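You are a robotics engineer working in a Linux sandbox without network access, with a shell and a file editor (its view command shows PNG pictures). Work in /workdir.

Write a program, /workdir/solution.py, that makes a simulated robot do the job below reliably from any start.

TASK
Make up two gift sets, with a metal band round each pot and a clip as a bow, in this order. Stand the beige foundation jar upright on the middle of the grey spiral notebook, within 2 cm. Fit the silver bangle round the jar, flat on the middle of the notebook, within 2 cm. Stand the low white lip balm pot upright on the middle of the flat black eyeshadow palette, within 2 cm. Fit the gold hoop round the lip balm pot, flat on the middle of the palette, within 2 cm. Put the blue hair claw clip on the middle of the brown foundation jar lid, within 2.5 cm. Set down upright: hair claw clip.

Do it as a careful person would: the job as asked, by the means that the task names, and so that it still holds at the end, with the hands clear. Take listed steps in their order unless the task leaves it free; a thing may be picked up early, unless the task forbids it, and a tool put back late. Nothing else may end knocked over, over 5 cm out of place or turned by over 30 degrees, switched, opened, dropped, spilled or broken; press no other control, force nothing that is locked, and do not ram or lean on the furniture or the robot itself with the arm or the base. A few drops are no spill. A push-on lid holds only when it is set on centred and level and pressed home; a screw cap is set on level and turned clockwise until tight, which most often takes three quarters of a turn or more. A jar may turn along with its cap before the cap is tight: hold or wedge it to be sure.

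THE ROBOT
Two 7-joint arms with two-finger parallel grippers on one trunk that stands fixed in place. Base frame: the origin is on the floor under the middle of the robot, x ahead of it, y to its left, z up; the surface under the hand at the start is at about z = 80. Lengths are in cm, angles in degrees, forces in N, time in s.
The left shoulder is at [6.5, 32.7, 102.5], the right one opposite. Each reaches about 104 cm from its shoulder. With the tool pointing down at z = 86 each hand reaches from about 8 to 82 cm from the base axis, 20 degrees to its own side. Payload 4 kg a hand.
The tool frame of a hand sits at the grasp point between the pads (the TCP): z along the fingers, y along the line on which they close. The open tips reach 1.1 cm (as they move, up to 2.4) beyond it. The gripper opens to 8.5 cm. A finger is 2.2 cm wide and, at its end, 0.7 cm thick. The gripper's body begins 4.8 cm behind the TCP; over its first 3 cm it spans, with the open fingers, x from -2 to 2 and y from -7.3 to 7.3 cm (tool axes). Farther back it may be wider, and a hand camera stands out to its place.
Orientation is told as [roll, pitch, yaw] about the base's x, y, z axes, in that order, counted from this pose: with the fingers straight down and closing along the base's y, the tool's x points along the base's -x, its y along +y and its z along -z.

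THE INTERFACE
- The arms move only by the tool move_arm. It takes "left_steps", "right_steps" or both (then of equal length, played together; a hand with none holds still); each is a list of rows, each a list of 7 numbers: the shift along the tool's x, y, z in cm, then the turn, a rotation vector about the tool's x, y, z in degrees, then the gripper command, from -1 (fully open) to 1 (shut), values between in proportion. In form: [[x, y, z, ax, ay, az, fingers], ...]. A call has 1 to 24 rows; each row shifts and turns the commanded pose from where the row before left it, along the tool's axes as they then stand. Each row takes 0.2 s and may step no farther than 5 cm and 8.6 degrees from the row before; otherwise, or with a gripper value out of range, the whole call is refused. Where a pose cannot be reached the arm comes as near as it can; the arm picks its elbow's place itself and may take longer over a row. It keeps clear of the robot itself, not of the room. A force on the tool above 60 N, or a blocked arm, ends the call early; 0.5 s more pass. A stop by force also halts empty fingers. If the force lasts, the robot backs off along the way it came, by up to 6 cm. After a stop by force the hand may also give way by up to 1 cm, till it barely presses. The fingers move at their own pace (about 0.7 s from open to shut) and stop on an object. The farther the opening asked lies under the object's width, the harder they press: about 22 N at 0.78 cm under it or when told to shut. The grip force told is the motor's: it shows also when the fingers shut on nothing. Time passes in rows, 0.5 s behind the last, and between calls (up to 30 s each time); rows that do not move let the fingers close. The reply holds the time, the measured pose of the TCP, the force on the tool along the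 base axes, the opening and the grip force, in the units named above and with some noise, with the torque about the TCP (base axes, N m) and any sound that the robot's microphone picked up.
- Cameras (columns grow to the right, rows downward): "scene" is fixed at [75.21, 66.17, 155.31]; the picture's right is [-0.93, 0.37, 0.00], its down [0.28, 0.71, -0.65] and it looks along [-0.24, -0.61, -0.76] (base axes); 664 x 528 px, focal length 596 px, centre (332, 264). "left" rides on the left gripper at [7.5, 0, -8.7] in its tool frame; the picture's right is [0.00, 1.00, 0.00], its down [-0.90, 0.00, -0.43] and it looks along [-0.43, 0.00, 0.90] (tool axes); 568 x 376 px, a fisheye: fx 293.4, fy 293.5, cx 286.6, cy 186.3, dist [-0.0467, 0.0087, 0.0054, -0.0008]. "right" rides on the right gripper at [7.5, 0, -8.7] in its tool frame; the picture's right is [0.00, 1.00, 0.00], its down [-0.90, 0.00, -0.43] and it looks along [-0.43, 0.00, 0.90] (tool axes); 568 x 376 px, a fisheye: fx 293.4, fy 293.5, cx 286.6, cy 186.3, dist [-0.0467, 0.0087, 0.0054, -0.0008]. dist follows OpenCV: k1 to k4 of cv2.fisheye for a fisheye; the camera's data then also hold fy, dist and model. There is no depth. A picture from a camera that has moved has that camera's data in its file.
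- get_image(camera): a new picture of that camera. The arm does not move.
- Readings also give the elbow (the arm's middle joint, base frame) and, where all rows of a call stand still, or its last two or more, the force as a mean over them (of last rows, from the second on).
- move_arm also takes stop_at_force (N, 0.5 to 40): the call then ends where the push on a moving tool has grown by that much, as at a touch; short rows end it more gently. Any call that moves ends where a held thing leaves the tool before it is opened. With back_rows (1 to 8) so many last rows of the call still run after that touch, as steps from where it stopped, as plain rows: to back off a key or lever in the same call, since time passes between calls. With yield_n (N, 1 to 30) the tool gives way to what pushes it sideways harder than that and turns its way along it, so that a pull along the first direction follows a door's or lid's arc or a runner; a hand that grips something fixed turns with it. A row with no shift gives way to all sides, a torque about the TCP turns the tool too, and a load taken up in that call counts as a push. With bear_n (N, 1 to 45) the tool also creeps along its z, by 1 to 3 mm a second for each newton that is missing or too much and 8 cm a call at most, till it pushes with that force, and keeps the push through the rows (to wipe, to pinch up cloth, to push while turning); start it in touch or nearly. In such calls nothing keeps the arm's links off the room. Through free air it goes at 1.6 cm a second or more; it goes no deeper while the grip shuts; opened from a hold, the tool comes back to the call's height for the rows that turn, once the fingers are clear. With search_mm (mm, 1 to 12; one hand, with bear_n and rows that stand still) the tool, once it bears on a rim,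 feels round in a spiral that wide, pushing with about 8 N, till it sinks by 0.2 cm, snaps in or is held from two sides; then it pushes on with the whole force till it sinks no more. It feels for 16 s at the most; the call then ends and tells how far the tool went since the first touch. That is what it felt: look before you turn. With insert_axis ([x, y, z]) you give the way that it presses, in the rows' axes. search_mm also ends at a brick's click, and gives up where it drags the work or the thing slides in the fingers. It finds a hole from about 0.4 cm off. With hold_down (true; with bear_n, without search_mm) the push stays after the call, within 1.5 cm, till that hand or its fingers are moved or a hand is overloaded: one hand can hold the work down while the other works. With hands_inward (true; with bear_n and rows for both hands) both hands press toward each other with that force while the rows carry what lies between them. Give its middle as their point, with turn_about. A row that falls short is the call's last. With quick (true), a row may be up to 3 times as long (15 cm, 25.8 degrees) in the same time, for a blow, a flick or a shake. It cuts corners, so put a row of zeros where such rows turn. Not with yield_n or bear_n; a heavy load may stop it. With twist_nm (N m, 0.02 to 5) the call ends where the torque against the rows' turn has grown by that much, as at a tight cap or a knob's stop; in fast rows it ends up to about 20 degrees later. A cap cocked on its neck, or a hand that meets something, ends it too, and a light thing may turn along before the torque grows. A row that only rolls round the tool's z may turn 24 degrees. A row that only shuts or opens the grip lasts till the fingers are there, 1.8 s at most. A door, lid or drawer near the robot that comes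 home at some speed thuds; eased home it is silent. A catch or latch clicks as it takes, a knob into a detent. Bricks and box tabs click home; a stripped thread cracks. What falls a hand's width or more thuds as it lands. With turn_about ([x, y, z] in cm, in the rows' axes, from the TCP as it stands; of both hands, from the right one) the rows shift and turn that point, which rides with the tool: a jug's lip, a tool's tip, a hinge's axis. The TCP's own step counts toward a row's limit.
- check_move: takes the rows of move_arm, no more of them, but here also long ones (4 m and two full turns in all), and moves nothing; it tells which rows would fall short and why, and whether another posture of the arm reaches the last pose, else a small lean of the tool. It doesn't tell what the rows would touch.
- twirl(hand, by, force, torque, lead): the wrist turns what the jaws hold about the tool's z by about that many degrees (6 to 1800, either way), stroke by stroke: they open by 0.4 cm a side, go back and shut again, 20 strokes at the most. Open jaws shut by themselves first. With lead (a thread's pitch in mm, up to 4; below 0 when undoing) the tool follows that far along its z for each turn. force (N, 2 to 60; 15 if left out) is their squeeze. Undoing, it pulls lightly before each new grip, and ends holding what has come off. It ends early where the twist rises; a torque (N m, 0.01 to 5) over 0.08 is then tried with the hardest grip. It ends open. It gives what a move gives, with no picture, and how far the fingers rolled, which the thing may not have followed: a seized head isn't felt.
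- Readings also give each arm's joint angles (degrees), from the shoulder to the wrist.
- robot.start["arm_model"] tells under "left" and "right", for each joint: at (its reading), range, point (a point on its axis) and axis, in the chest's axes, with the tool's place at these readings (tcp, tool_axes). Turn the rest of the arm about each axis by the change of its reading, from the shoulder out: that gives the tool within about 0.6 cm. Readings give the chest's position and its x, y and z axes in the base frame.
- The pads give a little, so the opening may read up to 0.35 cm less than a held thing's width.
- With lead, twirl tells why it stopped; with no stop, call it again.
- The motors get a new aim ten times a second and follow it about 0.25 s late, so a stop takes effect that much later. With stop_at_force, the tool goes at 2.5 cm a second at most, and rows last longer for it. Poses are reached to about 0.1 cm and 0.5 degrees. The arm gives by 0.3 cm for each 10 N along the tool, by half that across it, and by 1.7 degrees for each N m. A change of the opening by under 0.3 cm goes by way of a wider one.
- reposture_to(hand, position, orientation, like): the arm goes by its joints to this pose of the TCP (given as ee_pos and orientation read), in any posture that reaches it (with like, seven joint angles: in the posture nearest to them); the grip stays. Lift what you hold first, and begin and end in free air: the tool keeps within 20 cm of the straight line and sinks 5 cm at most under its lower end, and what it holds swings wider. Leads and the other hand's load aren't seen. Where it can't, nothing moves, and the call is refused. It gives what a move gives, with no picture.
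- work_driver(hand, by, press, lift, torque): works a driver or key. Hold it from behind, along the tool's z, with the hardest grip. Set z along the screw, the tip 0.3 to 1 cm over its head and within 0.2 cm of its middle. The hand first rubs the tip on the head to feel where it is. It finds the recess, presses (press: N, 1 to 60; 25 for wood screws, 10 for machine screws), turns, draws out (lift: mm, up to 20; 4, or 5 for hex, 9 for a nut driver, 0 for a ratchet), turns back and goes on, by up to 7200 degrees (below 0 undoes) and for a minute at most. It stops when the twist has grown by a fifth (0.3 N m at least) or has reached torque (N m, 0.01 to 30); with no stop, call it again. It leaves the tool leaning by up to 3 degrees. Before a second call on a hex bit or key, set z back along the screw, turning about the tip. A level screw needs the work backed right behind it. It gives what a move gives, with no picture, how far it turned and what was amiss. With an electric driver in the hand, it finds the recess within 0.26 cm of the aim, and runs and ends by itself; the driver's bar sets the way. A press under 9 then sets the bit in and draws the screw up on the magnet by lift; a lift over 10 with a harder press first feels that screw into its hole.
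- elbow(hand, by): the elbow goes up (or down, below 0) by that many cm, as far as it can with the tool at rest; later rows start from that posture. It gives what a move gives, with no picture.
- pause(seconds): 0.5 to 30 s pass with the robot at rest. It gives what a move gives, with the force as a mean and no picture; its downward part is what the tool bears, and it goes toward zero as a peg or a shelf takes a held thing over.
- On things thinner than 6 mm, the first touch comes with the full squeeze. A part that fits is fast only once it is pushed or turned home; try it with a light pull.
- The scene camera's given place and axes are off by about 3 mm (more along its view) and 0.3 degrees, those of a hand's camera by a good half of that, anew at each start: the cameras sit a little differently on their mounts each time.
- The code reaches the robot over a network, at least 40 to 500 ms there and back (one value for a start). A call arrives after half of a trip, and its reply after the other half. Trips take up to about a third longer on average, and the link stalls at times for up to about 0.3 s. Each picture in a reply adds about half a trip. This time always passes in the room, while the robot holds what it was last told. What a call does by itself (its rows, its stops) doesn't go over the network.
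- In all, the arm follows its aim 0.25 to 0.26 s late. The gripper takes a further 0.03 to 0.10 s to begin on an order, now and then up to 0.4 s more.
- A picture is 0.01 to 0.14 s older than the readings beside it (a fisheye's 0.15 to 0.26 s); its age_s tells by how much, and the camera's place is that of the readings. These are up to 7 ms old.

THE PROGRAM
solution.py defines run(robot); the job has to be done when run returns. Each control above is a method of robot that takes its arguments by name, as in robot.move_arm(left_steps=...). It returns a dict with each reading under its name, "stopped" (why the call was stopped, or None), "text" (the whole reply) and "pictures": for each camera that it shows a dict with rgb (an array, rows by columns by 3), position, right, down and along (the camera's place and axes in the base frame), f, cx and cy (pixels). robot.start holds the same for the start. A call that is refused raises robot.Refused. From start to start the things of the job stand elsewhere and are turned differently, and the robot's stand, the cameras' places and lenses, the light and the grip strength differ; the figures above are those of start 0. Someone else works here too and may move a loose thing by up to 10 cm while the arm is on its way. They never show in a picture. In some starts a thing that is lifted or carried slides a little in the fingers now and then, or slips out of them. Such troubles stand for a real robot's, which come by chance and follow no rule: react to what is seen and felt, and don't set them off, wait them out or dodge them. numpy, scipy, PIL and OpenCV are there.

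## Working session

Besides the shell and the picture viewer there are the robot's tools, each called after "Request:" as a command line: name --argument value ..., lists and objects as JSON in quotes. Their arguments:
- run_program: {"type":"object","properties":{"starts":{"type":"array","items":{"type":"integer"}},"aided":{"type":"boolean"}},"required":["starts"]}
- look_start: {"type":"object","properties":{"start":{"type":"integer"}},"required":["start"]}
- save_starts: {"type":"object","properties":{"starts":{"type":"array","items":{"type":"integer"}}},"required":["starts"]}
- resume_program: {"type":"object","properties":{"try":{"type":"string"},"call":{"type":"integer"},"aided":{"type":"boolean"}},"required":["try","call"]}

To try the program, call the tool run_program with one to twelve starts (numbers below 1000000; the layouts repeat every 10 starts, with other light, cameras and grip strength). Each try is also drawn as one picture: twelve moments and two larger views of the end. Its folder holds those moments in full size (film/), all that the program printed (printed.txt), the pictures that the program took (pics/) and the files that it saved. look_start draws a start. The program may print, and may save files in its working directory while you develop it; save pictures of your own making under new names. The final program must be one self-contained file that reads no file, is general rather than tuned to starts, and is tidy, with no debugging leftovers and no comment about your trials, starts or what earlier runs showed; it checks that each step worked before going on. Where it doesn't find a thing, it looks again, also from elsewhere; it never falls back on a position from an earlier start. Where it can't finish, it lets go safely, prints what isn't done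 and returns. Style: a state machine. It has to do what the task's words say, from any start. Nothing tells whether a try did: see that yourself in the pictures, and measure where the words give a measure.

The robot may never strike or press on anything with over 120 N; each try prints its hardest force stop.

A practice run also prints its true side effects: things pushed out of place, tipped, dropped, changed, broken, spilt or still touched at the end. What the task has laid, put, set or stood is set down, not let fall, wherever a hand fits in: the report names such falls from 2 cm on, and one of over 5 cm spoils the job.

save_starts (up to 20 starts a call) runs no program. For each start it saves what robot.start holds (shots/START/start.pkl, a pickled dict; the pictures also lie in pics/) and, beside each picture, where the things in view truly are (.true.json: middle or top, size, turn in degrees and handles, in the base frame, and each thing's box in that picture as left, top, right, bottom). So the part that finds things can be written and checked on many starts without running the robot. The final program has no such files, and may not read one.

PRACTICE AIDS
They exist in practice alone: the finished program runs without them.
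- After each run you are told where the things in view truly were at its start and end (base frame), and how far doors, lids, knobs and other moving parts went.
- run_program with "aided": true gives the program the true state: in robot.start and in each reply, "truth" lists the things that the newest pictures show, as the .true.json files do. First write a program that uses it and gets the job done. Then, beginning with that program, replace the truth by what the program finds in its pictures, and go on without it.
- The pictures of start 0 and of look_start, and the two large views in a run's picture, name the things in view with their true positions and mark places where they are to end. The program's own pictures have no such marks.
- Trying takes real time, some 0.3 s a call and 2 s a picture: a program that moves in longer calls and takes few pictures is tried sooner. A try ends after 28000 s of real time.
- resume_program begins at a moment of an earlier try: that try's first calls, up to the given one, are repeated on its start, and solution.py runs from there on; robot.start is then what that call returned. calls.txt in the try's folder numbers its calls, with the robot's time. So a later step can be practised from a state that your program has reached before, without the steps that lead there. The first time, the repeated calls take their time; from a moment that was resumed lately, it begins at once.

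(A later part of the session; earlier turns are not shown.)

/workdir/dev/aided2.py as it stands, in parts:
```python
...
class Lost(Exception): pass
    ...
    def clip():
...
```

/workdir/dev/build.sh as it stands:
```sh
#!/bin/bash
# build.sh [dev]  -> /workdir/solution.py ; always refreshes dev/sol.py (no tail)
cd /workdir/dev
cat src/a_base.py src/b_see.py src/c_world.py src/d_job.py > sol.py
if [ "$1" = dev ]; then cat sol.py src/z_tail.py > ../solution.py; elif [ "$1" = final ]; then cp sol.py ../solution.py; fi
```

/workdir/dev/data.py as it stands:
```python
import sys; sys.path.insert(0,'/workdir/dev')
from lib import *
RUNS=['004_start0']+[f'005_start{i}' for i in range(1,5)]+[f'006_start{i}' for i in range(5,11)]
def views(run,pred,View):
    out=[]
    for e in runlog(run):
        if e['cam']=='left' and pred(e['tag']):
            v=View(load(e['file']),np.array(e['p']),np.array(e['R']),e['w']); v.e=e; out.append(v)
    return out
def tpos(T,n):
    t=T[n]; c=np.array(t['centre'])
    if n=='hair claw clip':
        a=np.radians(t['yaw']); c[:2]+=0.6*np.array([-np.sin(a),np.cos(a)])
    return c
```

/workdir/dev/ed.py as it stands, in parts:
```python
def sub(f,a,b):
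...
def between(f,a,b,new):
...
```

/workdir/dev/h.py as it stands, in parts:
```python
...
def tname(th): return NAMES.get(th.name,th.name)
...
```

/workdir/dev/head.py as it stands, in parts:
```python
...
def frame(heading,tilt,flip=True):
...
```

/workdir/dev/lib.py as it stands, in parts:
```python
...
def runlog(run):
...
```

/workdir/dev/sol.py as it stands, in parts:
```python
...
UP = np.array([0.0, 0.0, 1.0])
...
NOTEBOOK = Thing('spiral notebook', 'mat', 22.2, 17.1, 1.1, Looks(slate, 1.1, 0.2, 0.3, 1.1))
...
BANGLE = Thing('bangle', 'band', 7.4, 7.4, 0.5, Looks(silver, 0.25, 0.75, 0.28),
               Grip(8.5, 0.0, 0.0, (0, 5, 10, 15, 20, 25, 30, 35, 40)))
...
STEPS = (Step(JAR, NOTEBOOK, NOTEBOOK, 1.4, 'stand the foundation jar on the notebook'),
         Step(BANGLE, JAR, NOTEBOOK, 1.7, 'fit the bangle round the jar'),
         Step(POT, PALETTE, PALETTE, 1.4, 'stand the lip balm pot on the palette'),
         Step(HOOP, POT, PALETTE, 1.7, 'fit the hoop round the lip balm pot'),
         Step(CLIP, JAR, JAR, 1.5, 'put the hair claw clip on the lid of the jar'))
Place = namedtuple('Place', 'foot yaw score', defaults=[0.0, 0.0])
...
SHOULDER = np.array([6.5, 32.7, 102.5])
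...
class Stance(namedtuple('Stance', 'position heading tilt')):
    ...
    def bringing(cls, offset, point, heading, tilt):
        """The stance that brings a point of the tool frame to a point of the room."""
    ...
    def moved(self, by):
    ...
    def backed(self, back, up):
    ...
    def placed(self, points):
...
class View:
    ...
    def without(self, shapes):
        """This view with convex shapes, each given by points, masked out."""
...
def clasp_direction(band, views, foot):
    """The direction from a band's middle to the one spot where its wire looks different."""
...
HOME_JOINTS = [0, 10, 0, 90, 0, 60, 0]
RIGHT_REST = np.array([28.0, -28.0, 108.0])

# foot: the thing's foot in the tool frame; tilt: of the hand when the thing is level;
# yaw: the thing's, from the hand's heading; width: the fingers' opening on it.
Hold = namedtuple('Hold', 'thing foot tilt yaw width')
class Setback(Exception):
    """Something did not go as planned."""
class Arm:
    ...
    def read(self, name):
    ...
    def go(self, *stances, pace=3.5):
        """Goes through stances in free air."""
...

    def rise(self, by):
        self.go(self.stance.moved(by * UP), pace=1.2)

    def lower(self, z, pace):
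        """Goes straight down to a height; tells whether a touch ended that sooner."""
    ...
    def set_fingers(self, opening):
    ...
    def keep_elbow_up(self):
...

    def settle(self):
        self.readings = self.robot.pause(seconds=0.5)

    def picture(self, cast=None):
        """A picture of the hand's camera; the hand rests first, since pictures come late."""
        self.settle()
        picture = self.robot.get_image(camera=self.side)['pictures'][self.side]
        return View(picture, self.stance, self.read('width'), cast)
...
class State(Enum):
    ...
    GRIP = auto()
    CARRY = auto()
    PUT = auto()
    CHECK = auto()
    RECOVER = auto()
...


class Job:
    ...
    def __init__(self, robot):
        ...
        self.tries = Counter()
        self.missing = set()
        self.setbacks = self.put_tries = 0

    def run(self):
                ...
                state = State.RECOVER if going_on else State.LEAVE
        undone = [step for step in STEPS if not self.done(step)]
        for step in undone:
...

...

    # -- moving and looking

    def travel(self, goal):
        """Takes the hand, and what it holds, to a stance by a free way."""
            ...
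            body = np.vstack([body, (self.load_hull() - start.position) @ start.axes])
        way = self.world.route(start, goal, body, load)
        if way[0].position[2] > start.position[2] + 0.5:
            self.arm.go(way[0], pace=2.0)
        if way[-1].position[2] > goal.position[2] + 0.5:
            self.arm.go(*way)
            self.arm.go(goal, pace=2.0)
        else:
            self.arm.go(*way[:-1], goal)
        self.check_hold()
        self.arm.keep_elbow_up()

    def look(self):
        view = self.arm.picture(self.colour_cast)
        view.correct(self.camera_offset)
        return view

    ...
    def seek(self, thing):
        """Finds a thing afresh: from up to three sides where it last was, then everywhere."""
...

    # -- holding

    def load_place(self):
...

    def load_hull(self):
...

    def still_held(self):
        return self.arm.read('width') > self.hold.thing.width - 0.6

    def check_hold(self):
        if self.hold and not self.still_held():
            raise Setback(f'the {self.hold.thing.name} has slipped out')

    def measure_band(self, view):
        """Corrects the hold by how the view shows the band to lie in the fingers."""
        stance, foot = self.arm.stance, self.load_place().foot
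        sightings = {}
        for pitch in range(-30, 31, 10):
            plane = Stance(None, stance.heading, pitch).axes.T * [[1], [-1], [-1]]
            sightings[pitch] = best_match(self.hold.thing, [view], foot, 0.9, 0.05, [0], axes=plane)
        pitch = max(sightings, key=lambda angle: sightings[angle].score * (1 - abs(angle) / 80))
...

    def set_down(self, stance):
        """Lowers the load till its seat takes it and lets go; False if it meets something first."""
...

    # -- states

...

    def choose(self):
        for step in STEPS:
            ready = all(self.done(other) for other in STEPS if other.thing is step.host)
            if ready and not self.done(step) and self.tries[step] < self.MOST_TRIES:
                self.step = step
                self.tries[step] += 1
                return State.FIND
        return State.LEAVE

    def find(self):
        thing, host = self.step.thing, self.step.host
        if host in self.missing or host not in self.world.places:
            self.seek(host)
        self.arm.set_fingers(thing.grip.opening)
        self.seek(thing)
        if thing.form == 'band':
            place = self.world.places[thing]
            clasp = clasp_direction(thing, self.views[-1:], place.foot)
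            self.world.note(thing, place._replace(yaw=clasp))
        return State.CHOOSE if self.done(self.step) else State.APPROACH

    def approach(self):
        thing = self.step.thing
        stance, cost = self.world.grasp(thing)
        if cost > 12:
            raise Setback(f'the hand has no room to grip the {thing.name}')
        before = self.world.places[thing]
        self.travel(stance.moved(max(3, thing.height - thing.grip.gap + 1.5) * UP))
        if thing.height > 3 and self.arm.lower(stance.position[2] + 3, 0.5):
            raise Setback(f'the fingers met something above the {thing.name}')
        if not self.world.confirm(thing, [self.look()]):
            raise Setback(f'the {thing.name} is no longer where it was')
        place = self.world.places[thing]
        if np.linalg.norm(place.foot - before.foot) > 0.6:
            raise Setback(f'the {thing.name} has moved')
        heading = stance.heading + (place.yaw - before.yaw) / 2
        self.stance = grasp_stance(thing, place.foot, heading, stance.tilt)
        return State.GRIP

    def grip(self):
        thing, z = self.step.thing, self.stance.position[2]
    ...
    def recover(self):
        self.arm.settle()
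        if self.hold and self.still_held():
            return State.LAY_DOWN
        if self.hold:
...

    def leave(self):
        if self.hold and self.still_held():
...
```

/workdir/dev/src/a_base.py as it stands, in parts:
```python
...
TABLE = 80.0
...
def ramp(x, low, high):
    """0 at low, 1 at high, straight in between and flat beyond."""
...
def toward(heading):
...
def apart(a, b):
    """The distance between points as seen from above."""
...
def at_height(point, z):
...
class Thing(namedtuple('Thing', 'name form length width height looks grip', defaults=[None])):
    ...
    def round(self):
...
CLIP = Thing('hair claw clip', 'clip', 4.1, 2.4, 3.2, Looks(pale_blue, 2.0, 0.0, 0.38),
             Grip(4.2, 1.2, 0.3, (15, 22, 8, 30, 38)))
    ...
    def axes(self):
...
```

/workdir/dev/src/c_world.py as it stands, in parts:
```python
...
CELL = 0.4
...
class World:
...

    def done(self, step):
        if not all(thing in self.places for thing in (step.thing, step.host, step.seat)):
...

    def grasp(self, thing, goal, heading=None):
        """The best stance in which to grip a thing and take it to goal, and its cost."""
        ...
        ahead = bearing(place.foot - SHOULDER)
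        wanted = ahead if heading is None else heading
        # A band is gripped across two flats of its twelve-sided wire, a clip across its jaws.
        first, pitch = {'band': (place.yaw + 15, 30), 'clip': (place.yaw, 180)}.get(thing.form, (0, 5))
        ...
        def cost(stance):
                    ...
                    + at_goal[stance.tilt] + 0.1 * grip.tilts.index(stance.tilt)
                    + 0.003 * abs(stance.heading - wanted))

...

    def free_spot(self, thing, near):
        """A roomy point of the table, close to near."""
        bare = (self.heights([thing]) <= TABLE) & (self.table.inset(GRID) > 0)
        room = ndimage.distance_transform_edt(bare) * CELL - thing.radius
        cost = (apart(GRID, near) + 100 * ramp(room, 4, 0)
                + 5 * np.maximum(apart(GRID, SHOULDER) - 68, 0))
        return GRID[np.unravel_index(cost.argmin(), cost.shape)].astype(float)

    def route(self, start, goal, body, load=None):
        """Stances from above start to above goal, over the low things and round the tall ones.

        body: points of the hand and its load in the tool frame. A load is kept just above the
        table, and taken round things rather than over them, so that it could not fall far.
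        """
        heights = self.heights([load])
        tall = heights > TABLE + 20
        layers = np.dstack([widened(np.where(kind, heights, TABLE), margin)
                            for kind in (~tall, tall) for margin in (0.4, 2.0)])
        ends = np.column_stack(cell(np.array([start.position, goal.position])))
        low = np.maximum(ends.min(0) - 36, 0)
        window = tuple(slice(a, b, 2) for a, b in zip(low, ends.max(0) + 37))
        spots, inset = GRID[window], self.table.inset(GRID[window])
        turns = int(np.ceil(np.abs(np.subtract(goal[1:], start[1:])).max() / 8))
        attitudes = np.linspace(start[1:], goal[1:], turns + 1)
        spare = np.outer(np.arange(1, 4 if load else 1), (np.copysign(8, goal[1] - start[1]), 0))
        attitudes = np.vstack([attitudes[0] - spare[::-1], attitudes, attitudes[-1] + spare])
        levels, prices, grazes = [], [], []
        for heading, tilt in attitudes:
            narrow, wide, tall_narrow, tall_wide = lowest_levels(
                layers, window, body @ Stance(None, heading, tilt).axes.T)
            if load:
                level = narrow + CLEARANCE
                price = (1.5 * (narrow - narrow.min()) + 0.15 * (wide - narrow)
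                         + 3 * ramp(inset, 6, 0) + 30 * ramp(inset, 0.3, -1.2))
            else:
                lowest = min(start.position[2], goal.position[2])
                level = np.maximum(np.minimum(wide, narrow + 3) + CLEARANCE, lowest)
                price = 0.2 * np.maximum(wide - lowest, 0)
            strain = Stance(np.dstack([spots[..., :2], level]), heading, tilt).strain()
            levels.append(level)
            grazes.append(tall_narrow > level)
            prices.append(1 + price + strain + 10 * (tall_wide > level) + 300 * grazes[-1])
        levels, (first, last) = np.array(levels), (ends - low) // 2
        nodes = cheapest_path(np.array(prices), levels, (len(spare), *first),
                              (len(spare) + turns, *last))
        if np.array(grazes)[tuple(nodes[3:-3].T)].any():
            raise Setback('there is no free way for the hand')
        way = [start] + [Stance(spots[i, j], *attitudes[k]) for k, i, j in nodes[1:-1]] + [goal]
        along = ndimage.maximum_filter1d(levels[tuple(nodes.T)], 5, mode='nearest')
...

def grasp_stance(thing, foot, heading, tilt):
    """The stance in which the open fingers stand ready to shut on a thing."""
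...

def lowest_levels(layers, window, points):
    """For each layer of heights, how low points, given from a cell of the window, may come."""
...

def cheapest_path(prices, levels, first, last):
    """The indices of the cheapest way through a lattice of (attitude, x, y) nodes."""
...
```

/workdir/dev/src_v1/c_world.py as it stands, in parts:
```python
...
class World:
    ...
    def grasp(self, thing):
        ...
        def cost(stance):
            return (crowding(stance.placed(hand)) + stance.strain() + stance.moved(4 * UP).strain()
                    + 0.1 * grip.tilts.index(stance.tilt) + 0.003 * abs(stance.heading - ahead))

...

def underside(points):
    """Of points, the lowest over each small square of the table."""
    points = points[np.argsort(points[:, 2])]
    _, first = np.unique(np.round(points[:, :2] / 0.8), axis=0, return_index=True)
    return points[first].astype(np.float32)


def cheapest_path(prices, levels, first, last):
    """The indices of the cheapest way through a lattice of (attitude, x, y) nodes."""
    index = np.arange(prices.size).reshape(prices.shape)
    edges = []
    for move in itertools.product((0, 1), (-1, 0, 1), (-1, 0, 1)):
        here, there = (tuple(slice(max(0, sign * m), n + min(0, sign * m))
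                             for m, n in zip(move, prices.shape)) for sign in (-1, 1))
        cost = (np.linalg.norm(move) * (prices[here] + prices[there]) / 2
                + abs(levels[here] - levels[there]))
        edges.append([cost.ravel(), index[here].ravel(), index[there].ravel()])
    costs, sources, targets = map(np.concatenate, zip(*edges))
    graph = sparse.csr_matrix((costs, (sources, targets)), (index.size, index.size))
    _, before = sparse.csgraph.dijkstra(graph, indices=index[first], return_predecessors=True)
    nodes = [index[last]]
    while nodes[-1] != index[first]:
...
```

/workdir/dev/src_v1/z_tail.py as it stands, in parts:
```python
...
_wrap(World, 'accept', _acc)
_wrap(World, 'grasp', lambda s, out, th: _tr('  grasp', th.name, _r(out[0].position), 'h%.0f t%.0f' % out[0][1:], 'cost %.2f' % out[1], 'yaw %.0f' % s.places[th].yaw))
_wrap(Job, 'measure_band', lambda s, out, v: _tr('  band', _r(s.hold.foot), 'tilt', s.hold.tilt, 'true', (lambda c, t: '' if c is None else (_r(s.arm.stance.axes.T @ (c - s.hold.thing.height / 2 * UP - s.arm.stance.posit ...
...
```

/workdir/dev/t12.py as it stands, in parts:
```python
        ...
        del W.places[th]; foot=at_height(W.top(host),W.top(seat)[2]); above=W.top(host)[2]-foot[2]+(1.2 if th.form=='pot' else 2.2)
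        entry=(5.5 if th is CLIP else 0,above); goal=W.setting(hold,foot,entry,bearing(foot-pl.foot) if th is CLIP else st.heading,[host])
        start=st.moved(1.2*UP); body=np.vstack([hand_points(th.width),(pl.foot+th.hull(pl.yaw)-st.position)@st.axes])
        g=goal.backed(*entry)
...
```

```bash
cd /workdir/dev; cat > t13.py <<'E'
from h import *
import glob,os
for d in sorted(glob.glob('/workdir/runs/%s*'%sys.argv[1])):
    r=os.path.basename(d)
    try: L=runlog(r)
    except Exception as e: continue
    out=[]
    for e in L:
        if not e.get('hold'): continue
        th=[t for t in THINGS if t.name==e['hold'][0]][0]
        t=[s for s in e['seen'] if s['name']==tname(th) and not(th is CLIP and s['size'][0]<4)]
        if not t: continue
        t=t[0]; R=np.array(e['R']); p=np.array(e['p']); foot=p+R@np.array(e['hold'][1])
        c=np.array(t['centre']); 
        if th is CLIP: c[:2]+=0.6*toward(t['yaw']+90)[:2]
        out.append('%s xy%.1f z%.1f t%d'%(th.name.split()[-1],apart(c,foot),t['foot_top_z'][0]-foot[2],t['tilt']))
    print(r,' | '.join(out))
E
python t13.py 0
```

```text
004_start0 
005_start1 
005_start2 
005_start3 
005_start4 
006_start10 
006_start5 
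006_start6 
006_start7 
006_start8 
006_start9 
007_start8 
007_start9 
008_start8 
008_start9 
009_start2 
009_start3 
010_start0 jar xy0.1 z0.0 t0 | bangle xy0.2 z-0.0 t0 | pot xy0.1 z0.0 t0 | hoop xy0.1 z0.0 t0 | clip xy0.3 z0.0 t0
011_start21 jar xy0.1 z0.0 t0 | bangle xy0.3 z-0.1 t1 | hoop xy0.2 z-0.0 t0 | clip xy0.1 z-0.0 t0
011_start22 
011_start23 jar xy0.1 z-0.0 t0 | bangle xy0.4 z0.0 t0 | pot xy0.2 z0.0 t0 | hoop xy0.5 z-0.0 t0 | clip xy0.0 z-0.0 t0
011_start24 jar xy0.1 z-0.0 t0 | bangle xy0.2 z0.0 t0 | bangle xy0.1 z-0.1 t0 | bangle xy0.2 z-0.0 t1 | bangle xy0.2 z-0.1 t1 | bangle xy0.2 z-0.0 t0 | bangle xy0.2 z-0.1 t1 | bangle xy0.1 z-0.1 t1 | bangle xy0.1 z-0.1 t2 | bangle xy0.0 z-0.0 t0 | bangle xy0.1 z-0.1 t1 | bangle xy0.1 z-0.1 t1 | bangle xy0.1 z-0.1 t1 | bangle xy0.1 z-0.0 t0 | bangle xy0.1 z-0.1 t0 | bangle xy0.2 z-0.1 t1 | bangle xy0.2 z-0.1 t1 | bangle xy0.1 z-0.1 t1 | bangle xy0.1 z-0.1 t1 | bangle xy0.1 z-0.1 t2 | bangle xy0.2 z-0.2 t1 | bangle xy0.2 z-0.0 t0 | bangle xy0.1 z-0.1 t1 | bangle xy0.1 z-0.1 t1 | bangle xy0.1 z-0.2 t2 | bangle xy0.1 z-0.1 t179 | bangle xy0.2 z-0.1 t179 | bangle xy0.1 z-0.1 t178 | bangle xy0.2 z-0.1 t178
011_start25 pot xy0.2 z0.0 t0 | hoop xy0.1 z-0.1 t0
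011_start26 
011_start27 jar xy0.1 z0.0 t0 | bangle xy0.3 z-0.1 t0 | hoop xy0.1 z-0.1 t0 | clip xy1.3 z-0.1 t91 | jar xy0.2 z-0.1 t0 | clip xy1.4 z-0.2 t95
011_start28 jar xy0.2 z-0.0 t0 | bangle xy0.4 z0.0 t0 | hoop xy0.3 z-0.0 t1 | clip xy0.1 z-0.1 t0
011_start29 jar xy0.2 z0.1 t0 | bangle xy0.2 z-0.0 t0 | hoop xy0.2 z-0.0 t0 | clip xy0.1 z-0.0 t0
```

```bash
cd /workdir/dev; cat ed.py; python - <<'E'
from ed import *
f='src/c_world.py'
between(f,'    def route(self, start, goal, body, load=None):','def grasp_stance(','''    def route(self, start, goal, body, load=None):
        """Stances from above start to above goal, over the low things and round the tall ones.

        body: points of the hand and its load in the tool frame. A load is kept just above the
        table, and taken round things rather than over them, so that it could not fall far.
        """
        heights = self.heights([load])
        tall = heights > TABLE + 20
        layers = np.dstack([widened(np.where(kind, heights, TABLE), margin)
                            for kind in (~tall, tall) for margin in (0.4, 2.0)])
        ends = np.column_stack(cell(np.array([start.position, goal.position])))
        if load:
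            # Where the hand and its load are now there is room for them, margins or not.
            offsets, lows = underside(body @ start.axes.T)
            filled = (*(ends[0] + offsets).T, 0)
            layers[filled] = np.clip(start.position[2] + lows, TABLE, layers[filled])
        low = np.maximum(ends.min(0) - 36, 0)
        low += (ends[0] - low) % 2
        window = tuple(slice(a, b, 2) for a, b in zip(low, ends.max(0) + 37))
        spots, inset = GRID[window], self.table.inset(GRID[window])
        turns = int(np.ceil(np.abs(np.subtract(goal[1:], start[1:])).max() / 8))
        attitudes = np.linspace(start[1:], goal[1:], turns + 1)
        spare = np.outer(np.arange(1, 4 if load else 1), (np.copysign(8, goal[1] - start[1]), 0))
        attitudes = np.vstack([attitudes[0] - spare[::-1], attitudes, attitudes[-1] + spare])
        levels, prices, grazes = [], [], []
        for heading, tilt in attitudes:
            narrow, wide, tall_narrow, tall_wide = lowest_levels(
                layers, window, body @ Stance(None, heading, tilt).axes.T)
            if load:
                # A step gets more room than flat ground, for a load that sinks in the fingers.
                climb = narrow - narrow.min()
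                level = narrow + CLEARANCE + np.minimum(climb, 0.6)
                price = (1.5 * climb + 0.15 * (wide - narrow)
                         + 3 * ramp(inset, 6, 0) + 30 * ramp(inset, 0.3, -1.2))
            else:
                lowest = min(start.position[2], goal.position[2])
                level = np.maximum(np.minimum(wide, narrow + 3) + CLEARANCE, lowest)
                price = 0.2 * np.maximum(wide - lowest, 0)
            strain = Stance(np.dstack([spots[..., :2], level]), heading, tilt).strain()
            levels.append(level)
            grazes.append(tall_narrow > level)
            prices.append(1 + price + strain + 10 * (tall_wide > level) + 300 * grazes[-1])
        levels, (first, last) = np.array(levels), (ends - low) // 2
        nodes = cheapest_path(np.array(prices), levels, (len(spare), *first),
                              (len(spare) + turns, *last))
        if np.array(grazes)[tuple(nodes[3:-3].T)].any():
            raise Setback('there is no free way for the hand')
        way = [start] + [Stance(spots[i, j], *attitudes[k]) for k, i, j in nodes[1:-1]] + [goal]
        along = ndimage.maximum_filter1d(levels[tuple(nodes.T)], 5, mode='nearest')
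        along = np.minimum(np.maximum.accumulate(along), along + 1.5)
        way = [stance._replace(position=at_height(stance.position, z))
               for stance, z in zip(way, np.append(along, along[-1]))]
        return way[:-1:2] + way[-1:]


''')
between(f,'def lowest_levels(','def cheapest_path(','''def underside(points):
    """The cells that points cover, as offsets, and the height of the lowest point in each."""
    points = points[np.argsort(points[:, 2])]
    offsets, lowest = np.unique(np.round(points[:, :2] / CELL).astype(int), axis=0,
                                return_index=True)
    return offsets, points[lowest, 2].astype(np.float32)


def lowest_levels(layers, window, points):
    """For each layer of heights, how low points, given from a cell of the window, may come."""
    offsets, lows = underside(points)
    border = abs(offsets).max()
    padded = np.pad(layers, ((border, border), (border, border), (0, 0)), mode='edge')
    levels = np.zeros_like(layers[window])
    for (i, j), z in zip(offsets + border, lows):
        shifted = padded[i:i + layers.shape[0], j:j + layers.shape[1]]
        np.maximum(levels, shifted[window] - z, out=levels)
    return np.moveaxis(levels, -1, 0)


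''')
E
sed -i 's/above=W.top(host)\[2\]-foot\[2\]+(1.2 if th.form==.pot. else 2.2)/above=W.top(host)[2]-foot[2]+2.0/; s/start=st.moved(1.2\*UP)/start=st/' t12.py
./build.sh; python t12.py 011_start21 011_start23 011_start24 011_start25 011_start27 011_start28
```

```text
def sub(f,a,b):
    f='/workdir/dev/src/'+f; s=open(f).read(); assert s.count(a)==1,(f,a,s.count(a)); open(f,'w').write(s.replace(a,b))
def between(f,a,b,new):
    f='/workdir/dev/src/'+f; s=open(f).read(); i=s.index(a); j=s.index(b,i); open(f,'w').write(s[:i]+new+s[j:])
21 foundation j h-65 t32 c0.4 -> h-68 strain 0.0 min inset 1.3 h-65 z 441111113333333331122222222 2.2s
21 bangle h-50 t35 c0.8 -> h-68 strain 0.0 min inset 5.3 h-50 z 222222222333389999 1.5s
21 lip balm pot h-80 t38 c1.8 -> h-82 strain 0.0 min inset 1.5 h-64 z 4411111333333 2.1s
21 hoop h-14 t10 c0.4 -> h-12 strain 0.0 min inset 3.3 h-12 z 222222235666 1.1s
21 hair claw cl h57 t15 c0.4 -> h-128 strain 0.0 min inset 12.6 h57 z 11111111122233 2.7s
23 foundation j h-80 t32 c0.3 -> h-80 strain 0.0 min inset 1.0 h-56 z 441111113333333332222222222222 2.2s
23 bangle h-23 t0 c0.0 -> h-25 strain 0.0 min inset 8.9 h-25 z 222233333388998 1.0s
23 lip balm pot h-90 t38 c1.2 -> h-91 strain 0.0 min inset 1.1 h-74 z 2211111333333 1.7s
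23 hoop h-30 t20 c0.4 -> h-51 strain 0.0 min inset 3.1 h-51 z 222222222235555 1.6s
23 hair claw cl h54 t15 c0.3 -> h-120 strain 0.0 min inset 12.6 h54 z 11111111122233 3.0s
24 foundation j h-70 t32 c0.3 -> h-71 strain 0.0 min inset 1.3 h-62 z 441111113333333333322222222222222 2.2s
24 bangle h-60 t15 c0.4 -> h-61 strain 0.0 min inset 8.9 h-61 z 2222223333888888 1.2s
24 lip balm pot h-75 t38 c1.4 -> h-74 strain 0.0 min inset 1.5 h-58 z 6611113333333 1.8s
24 hoop h-17 t25 c0.5 -> h11 strain 0.0 min inset 5.3 h11 z 111111115666 1.5s
24 hair claw cl h57 t15 c1.2 -> h-71 strain 0.0 min inset 11.3 h-71 z 111111111122233 2.3s
25 foundation j h-80 t32 c0.3 -> h-79 strain 0.0 min inset 1.0 h-63 z 111111113333333333222222222 2.5s
25 bangle h46 t0 c0.2 -> h46 strain 0.0 min inset 9.9 h46 z 233388888 1.1s
25 lip balm pot h-85 t38 c1.2 -> h-87 strain 0.0 min inset 1.2 h-69 z 1111111333333 1.7s
25 hoop h-31 t30 c0.7 -> h-57 strain 0.0 min inset 3.4 h-57 z 1111111111155566 1.9s
25 hair claw cl h54 t15 c0.3 -> h-134 strain 0.0 min inset 12.6 h54 z 1111111112233 2.7s
27 foundation j h-65 t32 c0.4 -> h-69 strain 0.0 min inset 1.4 h-49 z 441111113333333333112222222 2.3s
27 bangle h-28 t30 c0.8 -> h-69 strain 0.0 min inset 6.7 h-28 z 222222222233388888 1.9s
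27 lip balm pot h-75 t38 c1.6 -> h-74 strain 0.0 min inset 1.3 h-66 z 44111113333333 2.1s
27 hoop h-9 t0 c0.1 -> h-9 strain 0.0 min inset 4.7 h-9 z 236666 0.9s
27 hair claw cl h54 t15 c0.4 -> h-134 strain 0.0 min inset 12.8 h54 z 11111111112233 3.0s
28 foundation j h-80 t32 c0.3 -> h-79 strain 0.0 min inset 0.7 h-63 z 441111113333333331112222222 2.0s
28 bangle h-11 t25 c0.6 -> h-9 strain 0.0 min inset 8.7 h-11 z 22223333888888 1.1s
28 lip balm pot h-85 t38 c1.3 -> h-86 strain 0.0 min inset 0.9 h-69 z 1111111333333 1.9s
28 hoop h-10 t25 c0.6 -> h24 strain 0.0 min inset 3.2 h24 z 111111111146666 1.9s
28 hair claw cl h57 t15 c0.3 -> h-134 strain 0.0 min inset 12.3 h57 z 1111111112233 2.6sTraceback (most recent call last):
  File "<stdin>", line 3, in <module>
  File "/workdir/dev/ed.py", line 4, in between
    f='/workdir/dev/src/'+f; s=open(f).read(); i=s.index(a); j=s.index(b,i); open(f,'w').write(s[:i]+new+s[j:])
                               ~~~~^^^
FileNotFoundError: [Errno 2] No such file or directory: '/workdir/dev/src/src/c_world.py'
```

```bash
cd /workdir/dev; python - <<'E'
from ed import *
f='c_world.py'
sub(f,'''        low = np.maximum(ends.min(0) - 36, 0)
''','''        if load:
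            # Where the hand and its load are now there is room for them, margins or not.
            offsets, lows = underside(body @ start.axes.T)
            filled = (*(ends[0] + offsets).T, 0)
            layers[filled] = np.clip(start.position[2] + lows, TABLE, layers[filled])
        low = np.maximum(ends.min(0) - 36, 0)
        low += (ends[0] - low) % 2
''')
sub(f,'''                level = narrow + CLEARANCE
                price = (1.5 * (narrow - narrow.min()) + 0.15 * (wide - narrow)
''','''                # A step gets more room than flat ground, for a load that sinks in the fingers.
                climb = narrow - narrow.min()
                level = narrow + CLEARANCE + np.minimum(climb, 0.6)
                price = (1.5 * climb + 0.15 * (wide - narrow)
''')
sub(f,'''5, mode='nearest')
''','''5, mode='nearest')
        along = np.minimum(np.maximum.accumulate(along), along + 1.5)
''')
between(f,'def lowest_levels(','def cheapest_path(','''def underside(points):
    """The cells that points cover, as offsets, and the height of the lowest point in each."""
    points = points[np.argsort(points[:, 2])]
    offsets, lowest = np.unique(np.round(points[:, :2] / CELL).astype(int), axis=0,
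                                return_index=True)
    return offsets, points[lowest, 2].astype(np.float32)


def lowest_levels(layers, window, points):
    """For each layer of heights, how low points, given from a cell of the window, may come."""
    offsets, lows = underside(points)
    border = abs(offsets).max()
    padded = np.pad(layers, ((border, border), (border, border), (0, 0)), mode='edge')
    levels = np.zeros_like(layers[window])
    for (i, j), z in zip(offsets + border, lows):
        shifted = padded[i:i + layers.shape[0], j:j + layers.shape[1]]
        np.maximum(levels, shifted[window] - z, out=levels)
    return np.moveaxis(levels, -1, 0)


''')
E
./build.sh; python t12.py 011_start21 011_start23 011_start24 011_start25 011_start27 011_start28
```

```text
21 foundation j h-65 t32 c0.4 -> h-68 strain 0.0 min inset 1.0 h-65 z 111111113444444443334444444 2.0s
21 bangle h-50 t35 c0.8 -> h-68 strain 0.0 min inset 5.3 h-50 z 222222223333399999 1.4s
21 lip balm pot h-80 t38 c1.8 -> h-82 strain 0.0 min inset 1.2 h-72 z 11111113333333 1.8s
21 hoop h-14 t10 c0.4 -> h-12 strain 0.0 min inset 3.3 h-12 z 222222236666 1.0s
21 hair claw cl h57 t15 c0.4 -> h-128 strain 0.0 min inset 12.1 h49 z 111111111133333 2.8s
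23 foundation j h-80 t32 c0.3 -> h-80 strain 0.0 min inset 0.7 h-64 z 111111113333333333333333333333 2.1s
23 bangle h-23 t0 c0.0 -> h-25 strain 0.0 min inset 8.9 h-25 z 222233333399999 0.8s
23 lip balm pot h-90 t38 c1.2 -> h-91 strain 0.0 min inset 1.1 h-74 z 1111111333333 1.6s
23 hoop h-30 t20 c0.4 -> h-51 strain 0.0 min inset 3.1 h-51 z 222222222236666 1.4s
23 hair claw cl h54 t15 c0.3 -> h-120 strain 0.0 min inset 12.6 h54 z 11111111133333 2.3s
24 foundation j h-70 t32 c0.3 -> h-71 strain 0.0 min inset 1.3 h-62 z 111111113444444444444444444444444 2.5s
24 bangle h-60 t15 c0.4 -> h-61 strain 0.0 min inset 8.9 h-61 z 2223333333999999 1.2s
24 lip balm pot h-75 t38 c1.4 -> h-74 strain 0.0 min inset 1.5 h-66 z 11111113333333 2.1s
24 hoop h-17 t25 c0.5 -> h11 strain 0.0 min inset 5.3 h11 z 111111116666 1.6s
24 hair claw cl h57 t15 c1.2 -> h-71 strain 0.0 min inset 11.3 h-71 z 1111111111333333 2.7s
25 foundation j h-80 t32 c0.3 -> h-79 strain 0.0 min inset 1.0 h-63 z 111111113333333333333333333 2.5s
25 bangle h46 t0 c0.2 -> h46 strain 0.0 min inset 9.9 h46 z 333399999 1.0s
25 lip balm pot h-85 t38 c1.2 -> h-87 strain 0.0 min inset 1.2 h-69 z 1111111333333 1.8s
25 hoop h-31 t30 c0.7 -> h-57 strain 0.0 min inset 3.4 h-57 z 1111111111366666 1.8s
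25 hair claw cl h54 t15 c0.3 -> h-134 strain 0.0 min inset 12.6 h54 z 11111111133399 2.8s
27 foundation j h-65 t32 c0.4 -> h-69 strain 0.0 min inset 1.4 h-49 z 111111113333333333333333333 2.6s
27 bangle h-28 t30 c0.8 -> h-69 strain 0.0 min inset 6.7 h-28 z 222222223333399999 1.8s
27 lip balm pot h-75 t38 c1.6 -> h-74 strain 0.0 min inset 1.6 h-58 z 111111133333333 2.1s
27 hoop h-9 t0 c0.1 -> h-9 strain 0.0 min inset 4.7 h-9 z 246666 1.1s
27 hair claw cl h54 t15 c0.4 -> h-134 strain 0.0 min inset 12.8 h54 z 11111111133333 3.0s
28 foundation j h-80 t32 c0.3 -> h-79 strain 0.0 min inset 0.7 h-63 z 111111113333333333333333333 2.2s
28 bangle h-11 t25 c0.6 -> h-9 strain 0.0 min inset 8.7 h-11 z 233333333999999 1.2s
28 lip balm pot h-85 t38 c1.3 -> h-86 strain 0.0 min inset 0.9 h-69 z 1111111333333 1.6s
28 hoop h-10 t25 c0.6 -> h24 strain 0.0 min inset 3.2 h24 z 111111111146666 1.6s
28 hair claw cl h57 t15 c0.3 -> h-134 strain 0.0 min inset 12.3 h57 z 11111111133399 2.7s
```

```bash
cd /workdir/dev; python - <<'E'
from ed import *
f='d_job.py'
sub(f,'''RIGHT_REST = np.array([28.0, -28.0, 108.0])
''','''RIGHT_REST = np.array([28.0, -28.0, 108.0])
HOVER = 2.0
''')
sub(f,'''    def rise(self, by):
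''','''    def go_exactly(self, stance):
        self.go(stance, pace=1.0)
        if np.linalg.norm(self.stance.position - stance.position) > 0.6:
            raise Setback('the arm does not reach its goal')

    def rise(self, by):
''')
sub(f,'''    def settle(self):
        self.readings = self.robot.pause(seconds=0.5)
''','''    def settle(self):
        self.readings = self.robot.pause(seconds=0.5)

    @property
    def holding(self):
        return self.read('grasp_force') > 1.5
''')
sub(f,'''    CARRY = auto()
''','''    CARRY = auto()
    AIM = auto()
''')
sub(f,'''        self.missing = set()
        self.setbacks = self.put_tries = 0
''','''        self.finished, self.missing = set(), set()
        self.setbacks = self.repeats = 0
''')
between(f,'        undone = [step','    # -- moving and looking','''        for step in STEPS:
            if step not in self.finished:
                print(f'Not done: {step.words}.')
        if self.finished == set(STEPS):
            print('Both gift sets are made up.')

    def in_place(self, step):
        return not self.missing & {step.thing, step.host} and self.world.in_place(step)

    def repeat(self, state, complaint):
        """Goes back to a state, though not for ever."""
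        self.repeats += 1
        if self.repeats > 4:
            raise Setback(complaint)
        return state

''')
between(f,'        way = self.world.route(start, goal, body, load)','    def look(self):','''        way = self.world.route(start, goal, body, load)
        pace, climbing = (2.3, 1.2) if load else (3.5, 2.0)
        if way[0].position[2] > start.position[2] + 0.5:
            self.arm.go(way[0], pace=climbing)
            self.check_hold()
        if load or way[-1].position[2] > goal.position[2] + 0.5:
            self.arm.go(*way, pace=pace)
            self.check_hold()
            self.arm.go(goal, pace=climbing)
        else:
            self.arm.go(*way[:-1], goal, pace=pace)
        self.check_hold()
        self.arm.keep_elbow_up()

''')
between(f,'    def still_held(self):','    def measure_band(','''    def check_hold(self):
        if not self.hold:
            return
        thing, width = self.hold.thing, self.arm.read('width')
        if not self.arm.holding:
            raise Setback(f'the {thing.name} has slipped out')
        if abs(width - self.hold.width) > 0.4:
            self.hold = self.hold._replace(foot=self.hold.foot + (0, 0, 1.5), width=width)
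            raise Setback(f'the {thing.name} has slid in the fingers')

''')
between(f,'    def set_down(self, stance):','    # -- states','''    def target(self):
        """Where the foot of the step's thing belongs."""
        return at_height(self.world.top(self.step.host), self.world.top(self.step.seat)[2])

    def set_down(self, stance):
        """Lowers the load till its seat takes it and lets go; False if that is not what it feels."""
        thing, z = self.hold.thing, stance.position[2]
        if thing.form == 'band':
            if self.arm.lower(z + 0.9, 0.5):
                return False
            # A band is let go just above its seat, since the fingertips reach as deep as it does.
            self.arm.lower(z + 0.2, 0.25)
        elif not self.arm.lower(z - 2.5, 0.25):
            return False
        self.check_hold()
        place = self.load_place()
        self.arm.set_fingers(thing.grip.opening)
        seat = stance.placed(self.hold.foot)[2]
        self.world.note(thing, place._replace(foot=at_height(place.foot, seat)))
        self.hold = None
        self.arm.rise(3)
        return True

''')
between(f,'    def choose(self):','    def leave(self):','''    def choose(self):
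        self.finished = {step for step in self.finished if self.in_place(step)}
        for step in STEPS:
            ready = all(other in self.finished for other in STEPS if other.thing is step.host)
            if ready and step not in self.finished and self.tries[step] < self.MOST_TRIES:
                self.step, self.repeats = step, 0
                self.tries[step] += 1
                return State.FIND
        return State.LEAVE

    def find(self):
        thing, host = self.step.thing, self.step.host
        if host in self.missing or host not in self.world.places:
            self.seek(host)
            return State.CHOOSE
        self.arm.set_fingers(thing.grip.opening)
        self.seek(thing)
        self.read_clasp(self.views[-1:])
        return State.CHECK if self.in_place(self.step) else State.APPROACH

    def approach(self):
        thing = self.step.thing
        stance, cost = self.world.grasp(thing, self.world.top(self.step.host))
        if cost > 12:
            raise Setback(f'the hand has no room to grip the {thing.name}')
        before = self.world.places[thing]
        self.travel(stance.moved(max(3, thing.height - thing.grip.gap + 1.5) * UP))
        if thing.height > 3 and self.arm.lower(stance.position[2] + 3, 0.5):
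            raise Setback(f'the fingers met something above the {thing.name}')
        view = self.look()
        if not self.world.confirm(thing, [view]):
            raise Setback(f'the {thing.name} is no longer where it was')
        if apart(self.world.places[thing].foot, before.foot) > 0.6:
            self.views = [view]
            self.read_clasp(self.views)
            return self.repeat(State.APPROACH, f'the {thing.name} does not stay in its place')
        self.read_clasp([self.views[-1], view])
        place = self.world.places[thing]
        turn = (place.yaw - before.yaw + 15) % 30 - 15
        heading = stance.heading + (turn if thing.form == 'band' else turn / 2)
        self.stance = grasp_stance(thing, place.foot, heading, stance.tilt)
        return State.GRIP

    def grip(self):
        thing, z = self.step.thing, self.stance.position[2]
        place, band = self.world.places[thing], thing.form == 'band'
        self.arm.go_exactly(self.stance.moved((1.5 if band else 3) * UP))
        self.arm.lower(z - 0.5 if band else z, 0.5)
        if self.arm.stance.position[2] > z + 0.6:
            raise Setback(f'the fingers met something beside the {thing.name}')
        self.arm.set_fingers(thing.width - (1.5 if band else 1.0))
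        width, stance = self.arm.read('width'), self.arm.stance
        if abs(width - thing.width) > 0.5:
            raise Setback(f'the fingers missed the {thing.name}')
        if band and width > thing.width - 0.11 and self.repeats < 2:
            # The fingers sit on two corners of the wire, where it can twist out.
            self.arm.set_fingers(thing.grip.opening)
            self.arm.rise(1.5)
            self.stance = grasp_stance(thing, place.foot, stance.heading + 12, self.stance.tilt)
            return self.repeat(State.GRIP, f'the {thing.name} offers no sound grip')
        foot = stance.axes.T @ (place.foot - stance.position) * [1, 0, 1]
        self.hold = Hold(thing, foot, self.stance.tilt, place.yaw - stance.heading, width)
        self.repeats = 0
        del self.world.places[thing]
        return State.CARRY

    def carry(self):
        thing, host, foot = self.step.thing, self.step.host, self.target()
        # A clip would hide its host from the camera, so the hand first stops short of it.
        entry = (5.5 if thing.form == 'clip' else 0, self.world.top(host)[2] - foot[2] + HOVER)
        self.stance = self.world.setting(self.hold, foot, entry, self.arm.stance.heading, [host])
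        self.travel(self.stance.backed(*entry))
        return State.AIM

    def aim(self):
        thing, host, before = self.step.thing, self.step.host, self.target()
        view = self.look()
        self.check_hold()
        if thing.form == 'band':
            self.measure_band(view)
        else:
            view = view.without([self.load_hull()])
        if not self.world.confirm(host, [view]) and host.form == 'pot':
            self.missing.add(host)
            raise Setback(f'the {host.name} is no longer where it was')
        if apart(self.target(), before) > 1 or self.hold.tilt != self.stance.tilt:
            return self.repeat(State.CARRY, f'the {thing.name} cannot be lined up')
        return State.PUT

    def put(self):
        thing, foot = self.step.thing, self.target()
        stance = Stance.bringing(self.hold.foot, foot, self.stance.heading, self.hold.tilt)
        above = stance.moved((self.world.top(self.step.host)[2] - foot[2] + HOVER) * UP)
        self.arm.go_exactly(above)
        self.check_hold()
        if self.set_down(stance):
            return State.CHECK
        self.arm.go(above, pace=1.0)
        return self.repeat(State.CARRY, f'the {thing.name} does not go into its place')

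    def check(self):
        thing, host, seat = self.step[:3]
        self.seek(thing)
        # The clip hides the lid that it stands on; the bangle tells if the jar has been pushed.
        for other in (BANGLE, NOTEBOOK) if thing is CLIP else {host, seat}:
            if other in self.world.places:
                self.world.track(other, self.views)
        if self.in_place(self.step):
            self.finished.add(self.step)
        return State.CHOOSE

    def recover(self):
        self.arm.settle()
        self.arm.aim = self.arm.pose
        if self.hold and self.arm.holding:
            return State.LAY_DOWN
        if self.hold:
            foot = self.load_place().foot
            self.world.places[self.hold.thing] = Place(at_height(foot, TABLE))
            self.missing.add(self.hold.thing)
            self.hold = None
        elif self.arm.holding:
            self.arm.set_fingers(self.step.thing.grip.opening)
        self.arm.rise(np.clip(TABLE + 12 - self.arm.stance.position[2], 0, 8))
        return State.CHOOSE

    def lay_down(self):
        thing = self.hold.thing
        foot = self.world.free_spot(thing, self.load_place().foot)
        stance = self.world.setting(self.hold, foot, (0, HOVER), self.arm.stance.heading, [])
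        self.travel(stance.backed(0, HOVER))
        if not self.set_down(stance) and not self.set_down(self.arm.stance):
            raise Setback(f'the {thing.name} cannot be laid down')
        return State.CHOOSE

''')
sub(f,'''        if self.hold and self.still_held():
            self.arm.lower''','''        if self.hold and self.arm.holding:
            self.arm.lower''')
sub(f,'''    # -- holding
''','''    def read_clasp(self, views):
        """Takes the direction of its clasp as the yaw of the step's thing, if that is a band."""
        thing = self.step.thing
        if thing.form == 'band':
            place = self.world.places[thing]
            self.world.note(thing, place._replace(yaw=clasp_direction(thing, views, place.foot)))

    # -- holding
''')
f='c_world.py'
sub(f,'    def done(self, step):','    def in_place(self, step):')
between(f,'    def free_spot(','    def route(','''    def free_spot(self, thing, near):
        """A roomy point of the table or of a mat, close to near."""
        heights = self.heights([thing])
        levels = [TABLE] + [self.top(other)[2] for other in self.places if other.form == 'mat']
        flats = ((abs(heights - z) < 0.05) & (self.table.inset(GRID) > 0) for z in levels)
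        room = sum(map(ndimage.distance_transform_edt, flats)) * CELL - thing.radius
        cost = (apart(GRID, near) + 100 * ramp(room, 2.5, 0)
                + 5 * np.maximum(apart(GRID, SHOULDER) - 68, 0))
        best = np.unravel_index(cost.argmin(), cost.shape)
        return at_height(GRID[best], heights[best]).astype(float)

''')
sub(f,'''    def grasp(self, thing, goal, heading=None):''','''    def grasp(self, thing, goal):''')
sub(f,'''        wanted = ahead if heading is None else heading
''','')
sub(f,'abs(stance.heading - wanted))','abs(stance.heading - ahead))')
f='z_tail.py'
sub(f,"lambda s, out, th: _tr('  grasp'","lambda s, out, th, goal: _tr('  grasp'")
E
sed -i 's/bearing(foot-pl.foot) if th is CLIP else st.heading/st.heading/' t12.py
./build.sh dev; python t12.py 011_start21 011_start23 011_start24 011_start25 011_start27 011_start28 | grep claw; python -m pyflakes sol.py 2>&1 | head
```

```text
21 hair claw cl h57 t15 c0.4 -> h-3 strain 0.0 min inset 7.8 h-3 z 11111133333333333 1.6s
23 hair claw cl h54 t15 c0.3 -> h-15 strain 0.0 min inset 6.2 h-15 z 111111333333333 2.0s
24 hair claw cl h57 t15 c1.2 -> h-16 strain 0.0 min inset 5.8 h-16 z 11111111111113333333 2.0s
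25 hair claw cl h54 t15 c0.3 -> h-9 strain 0.0 min inset 6.2 h-9 z 111111233333333333 1.8s
27 hair claw cl h54 t15 c0.4 -> h-9 strain 0.0 min inset 6.1 h-9 z 1111111333333333333 1.7s
28 hair claw cl h57 t15 c0.3 -> h-9 strain 0.0 min inset 5.9 h-9 z 111111133333333333 2.7s
python3.13: No module named pyflakes
```

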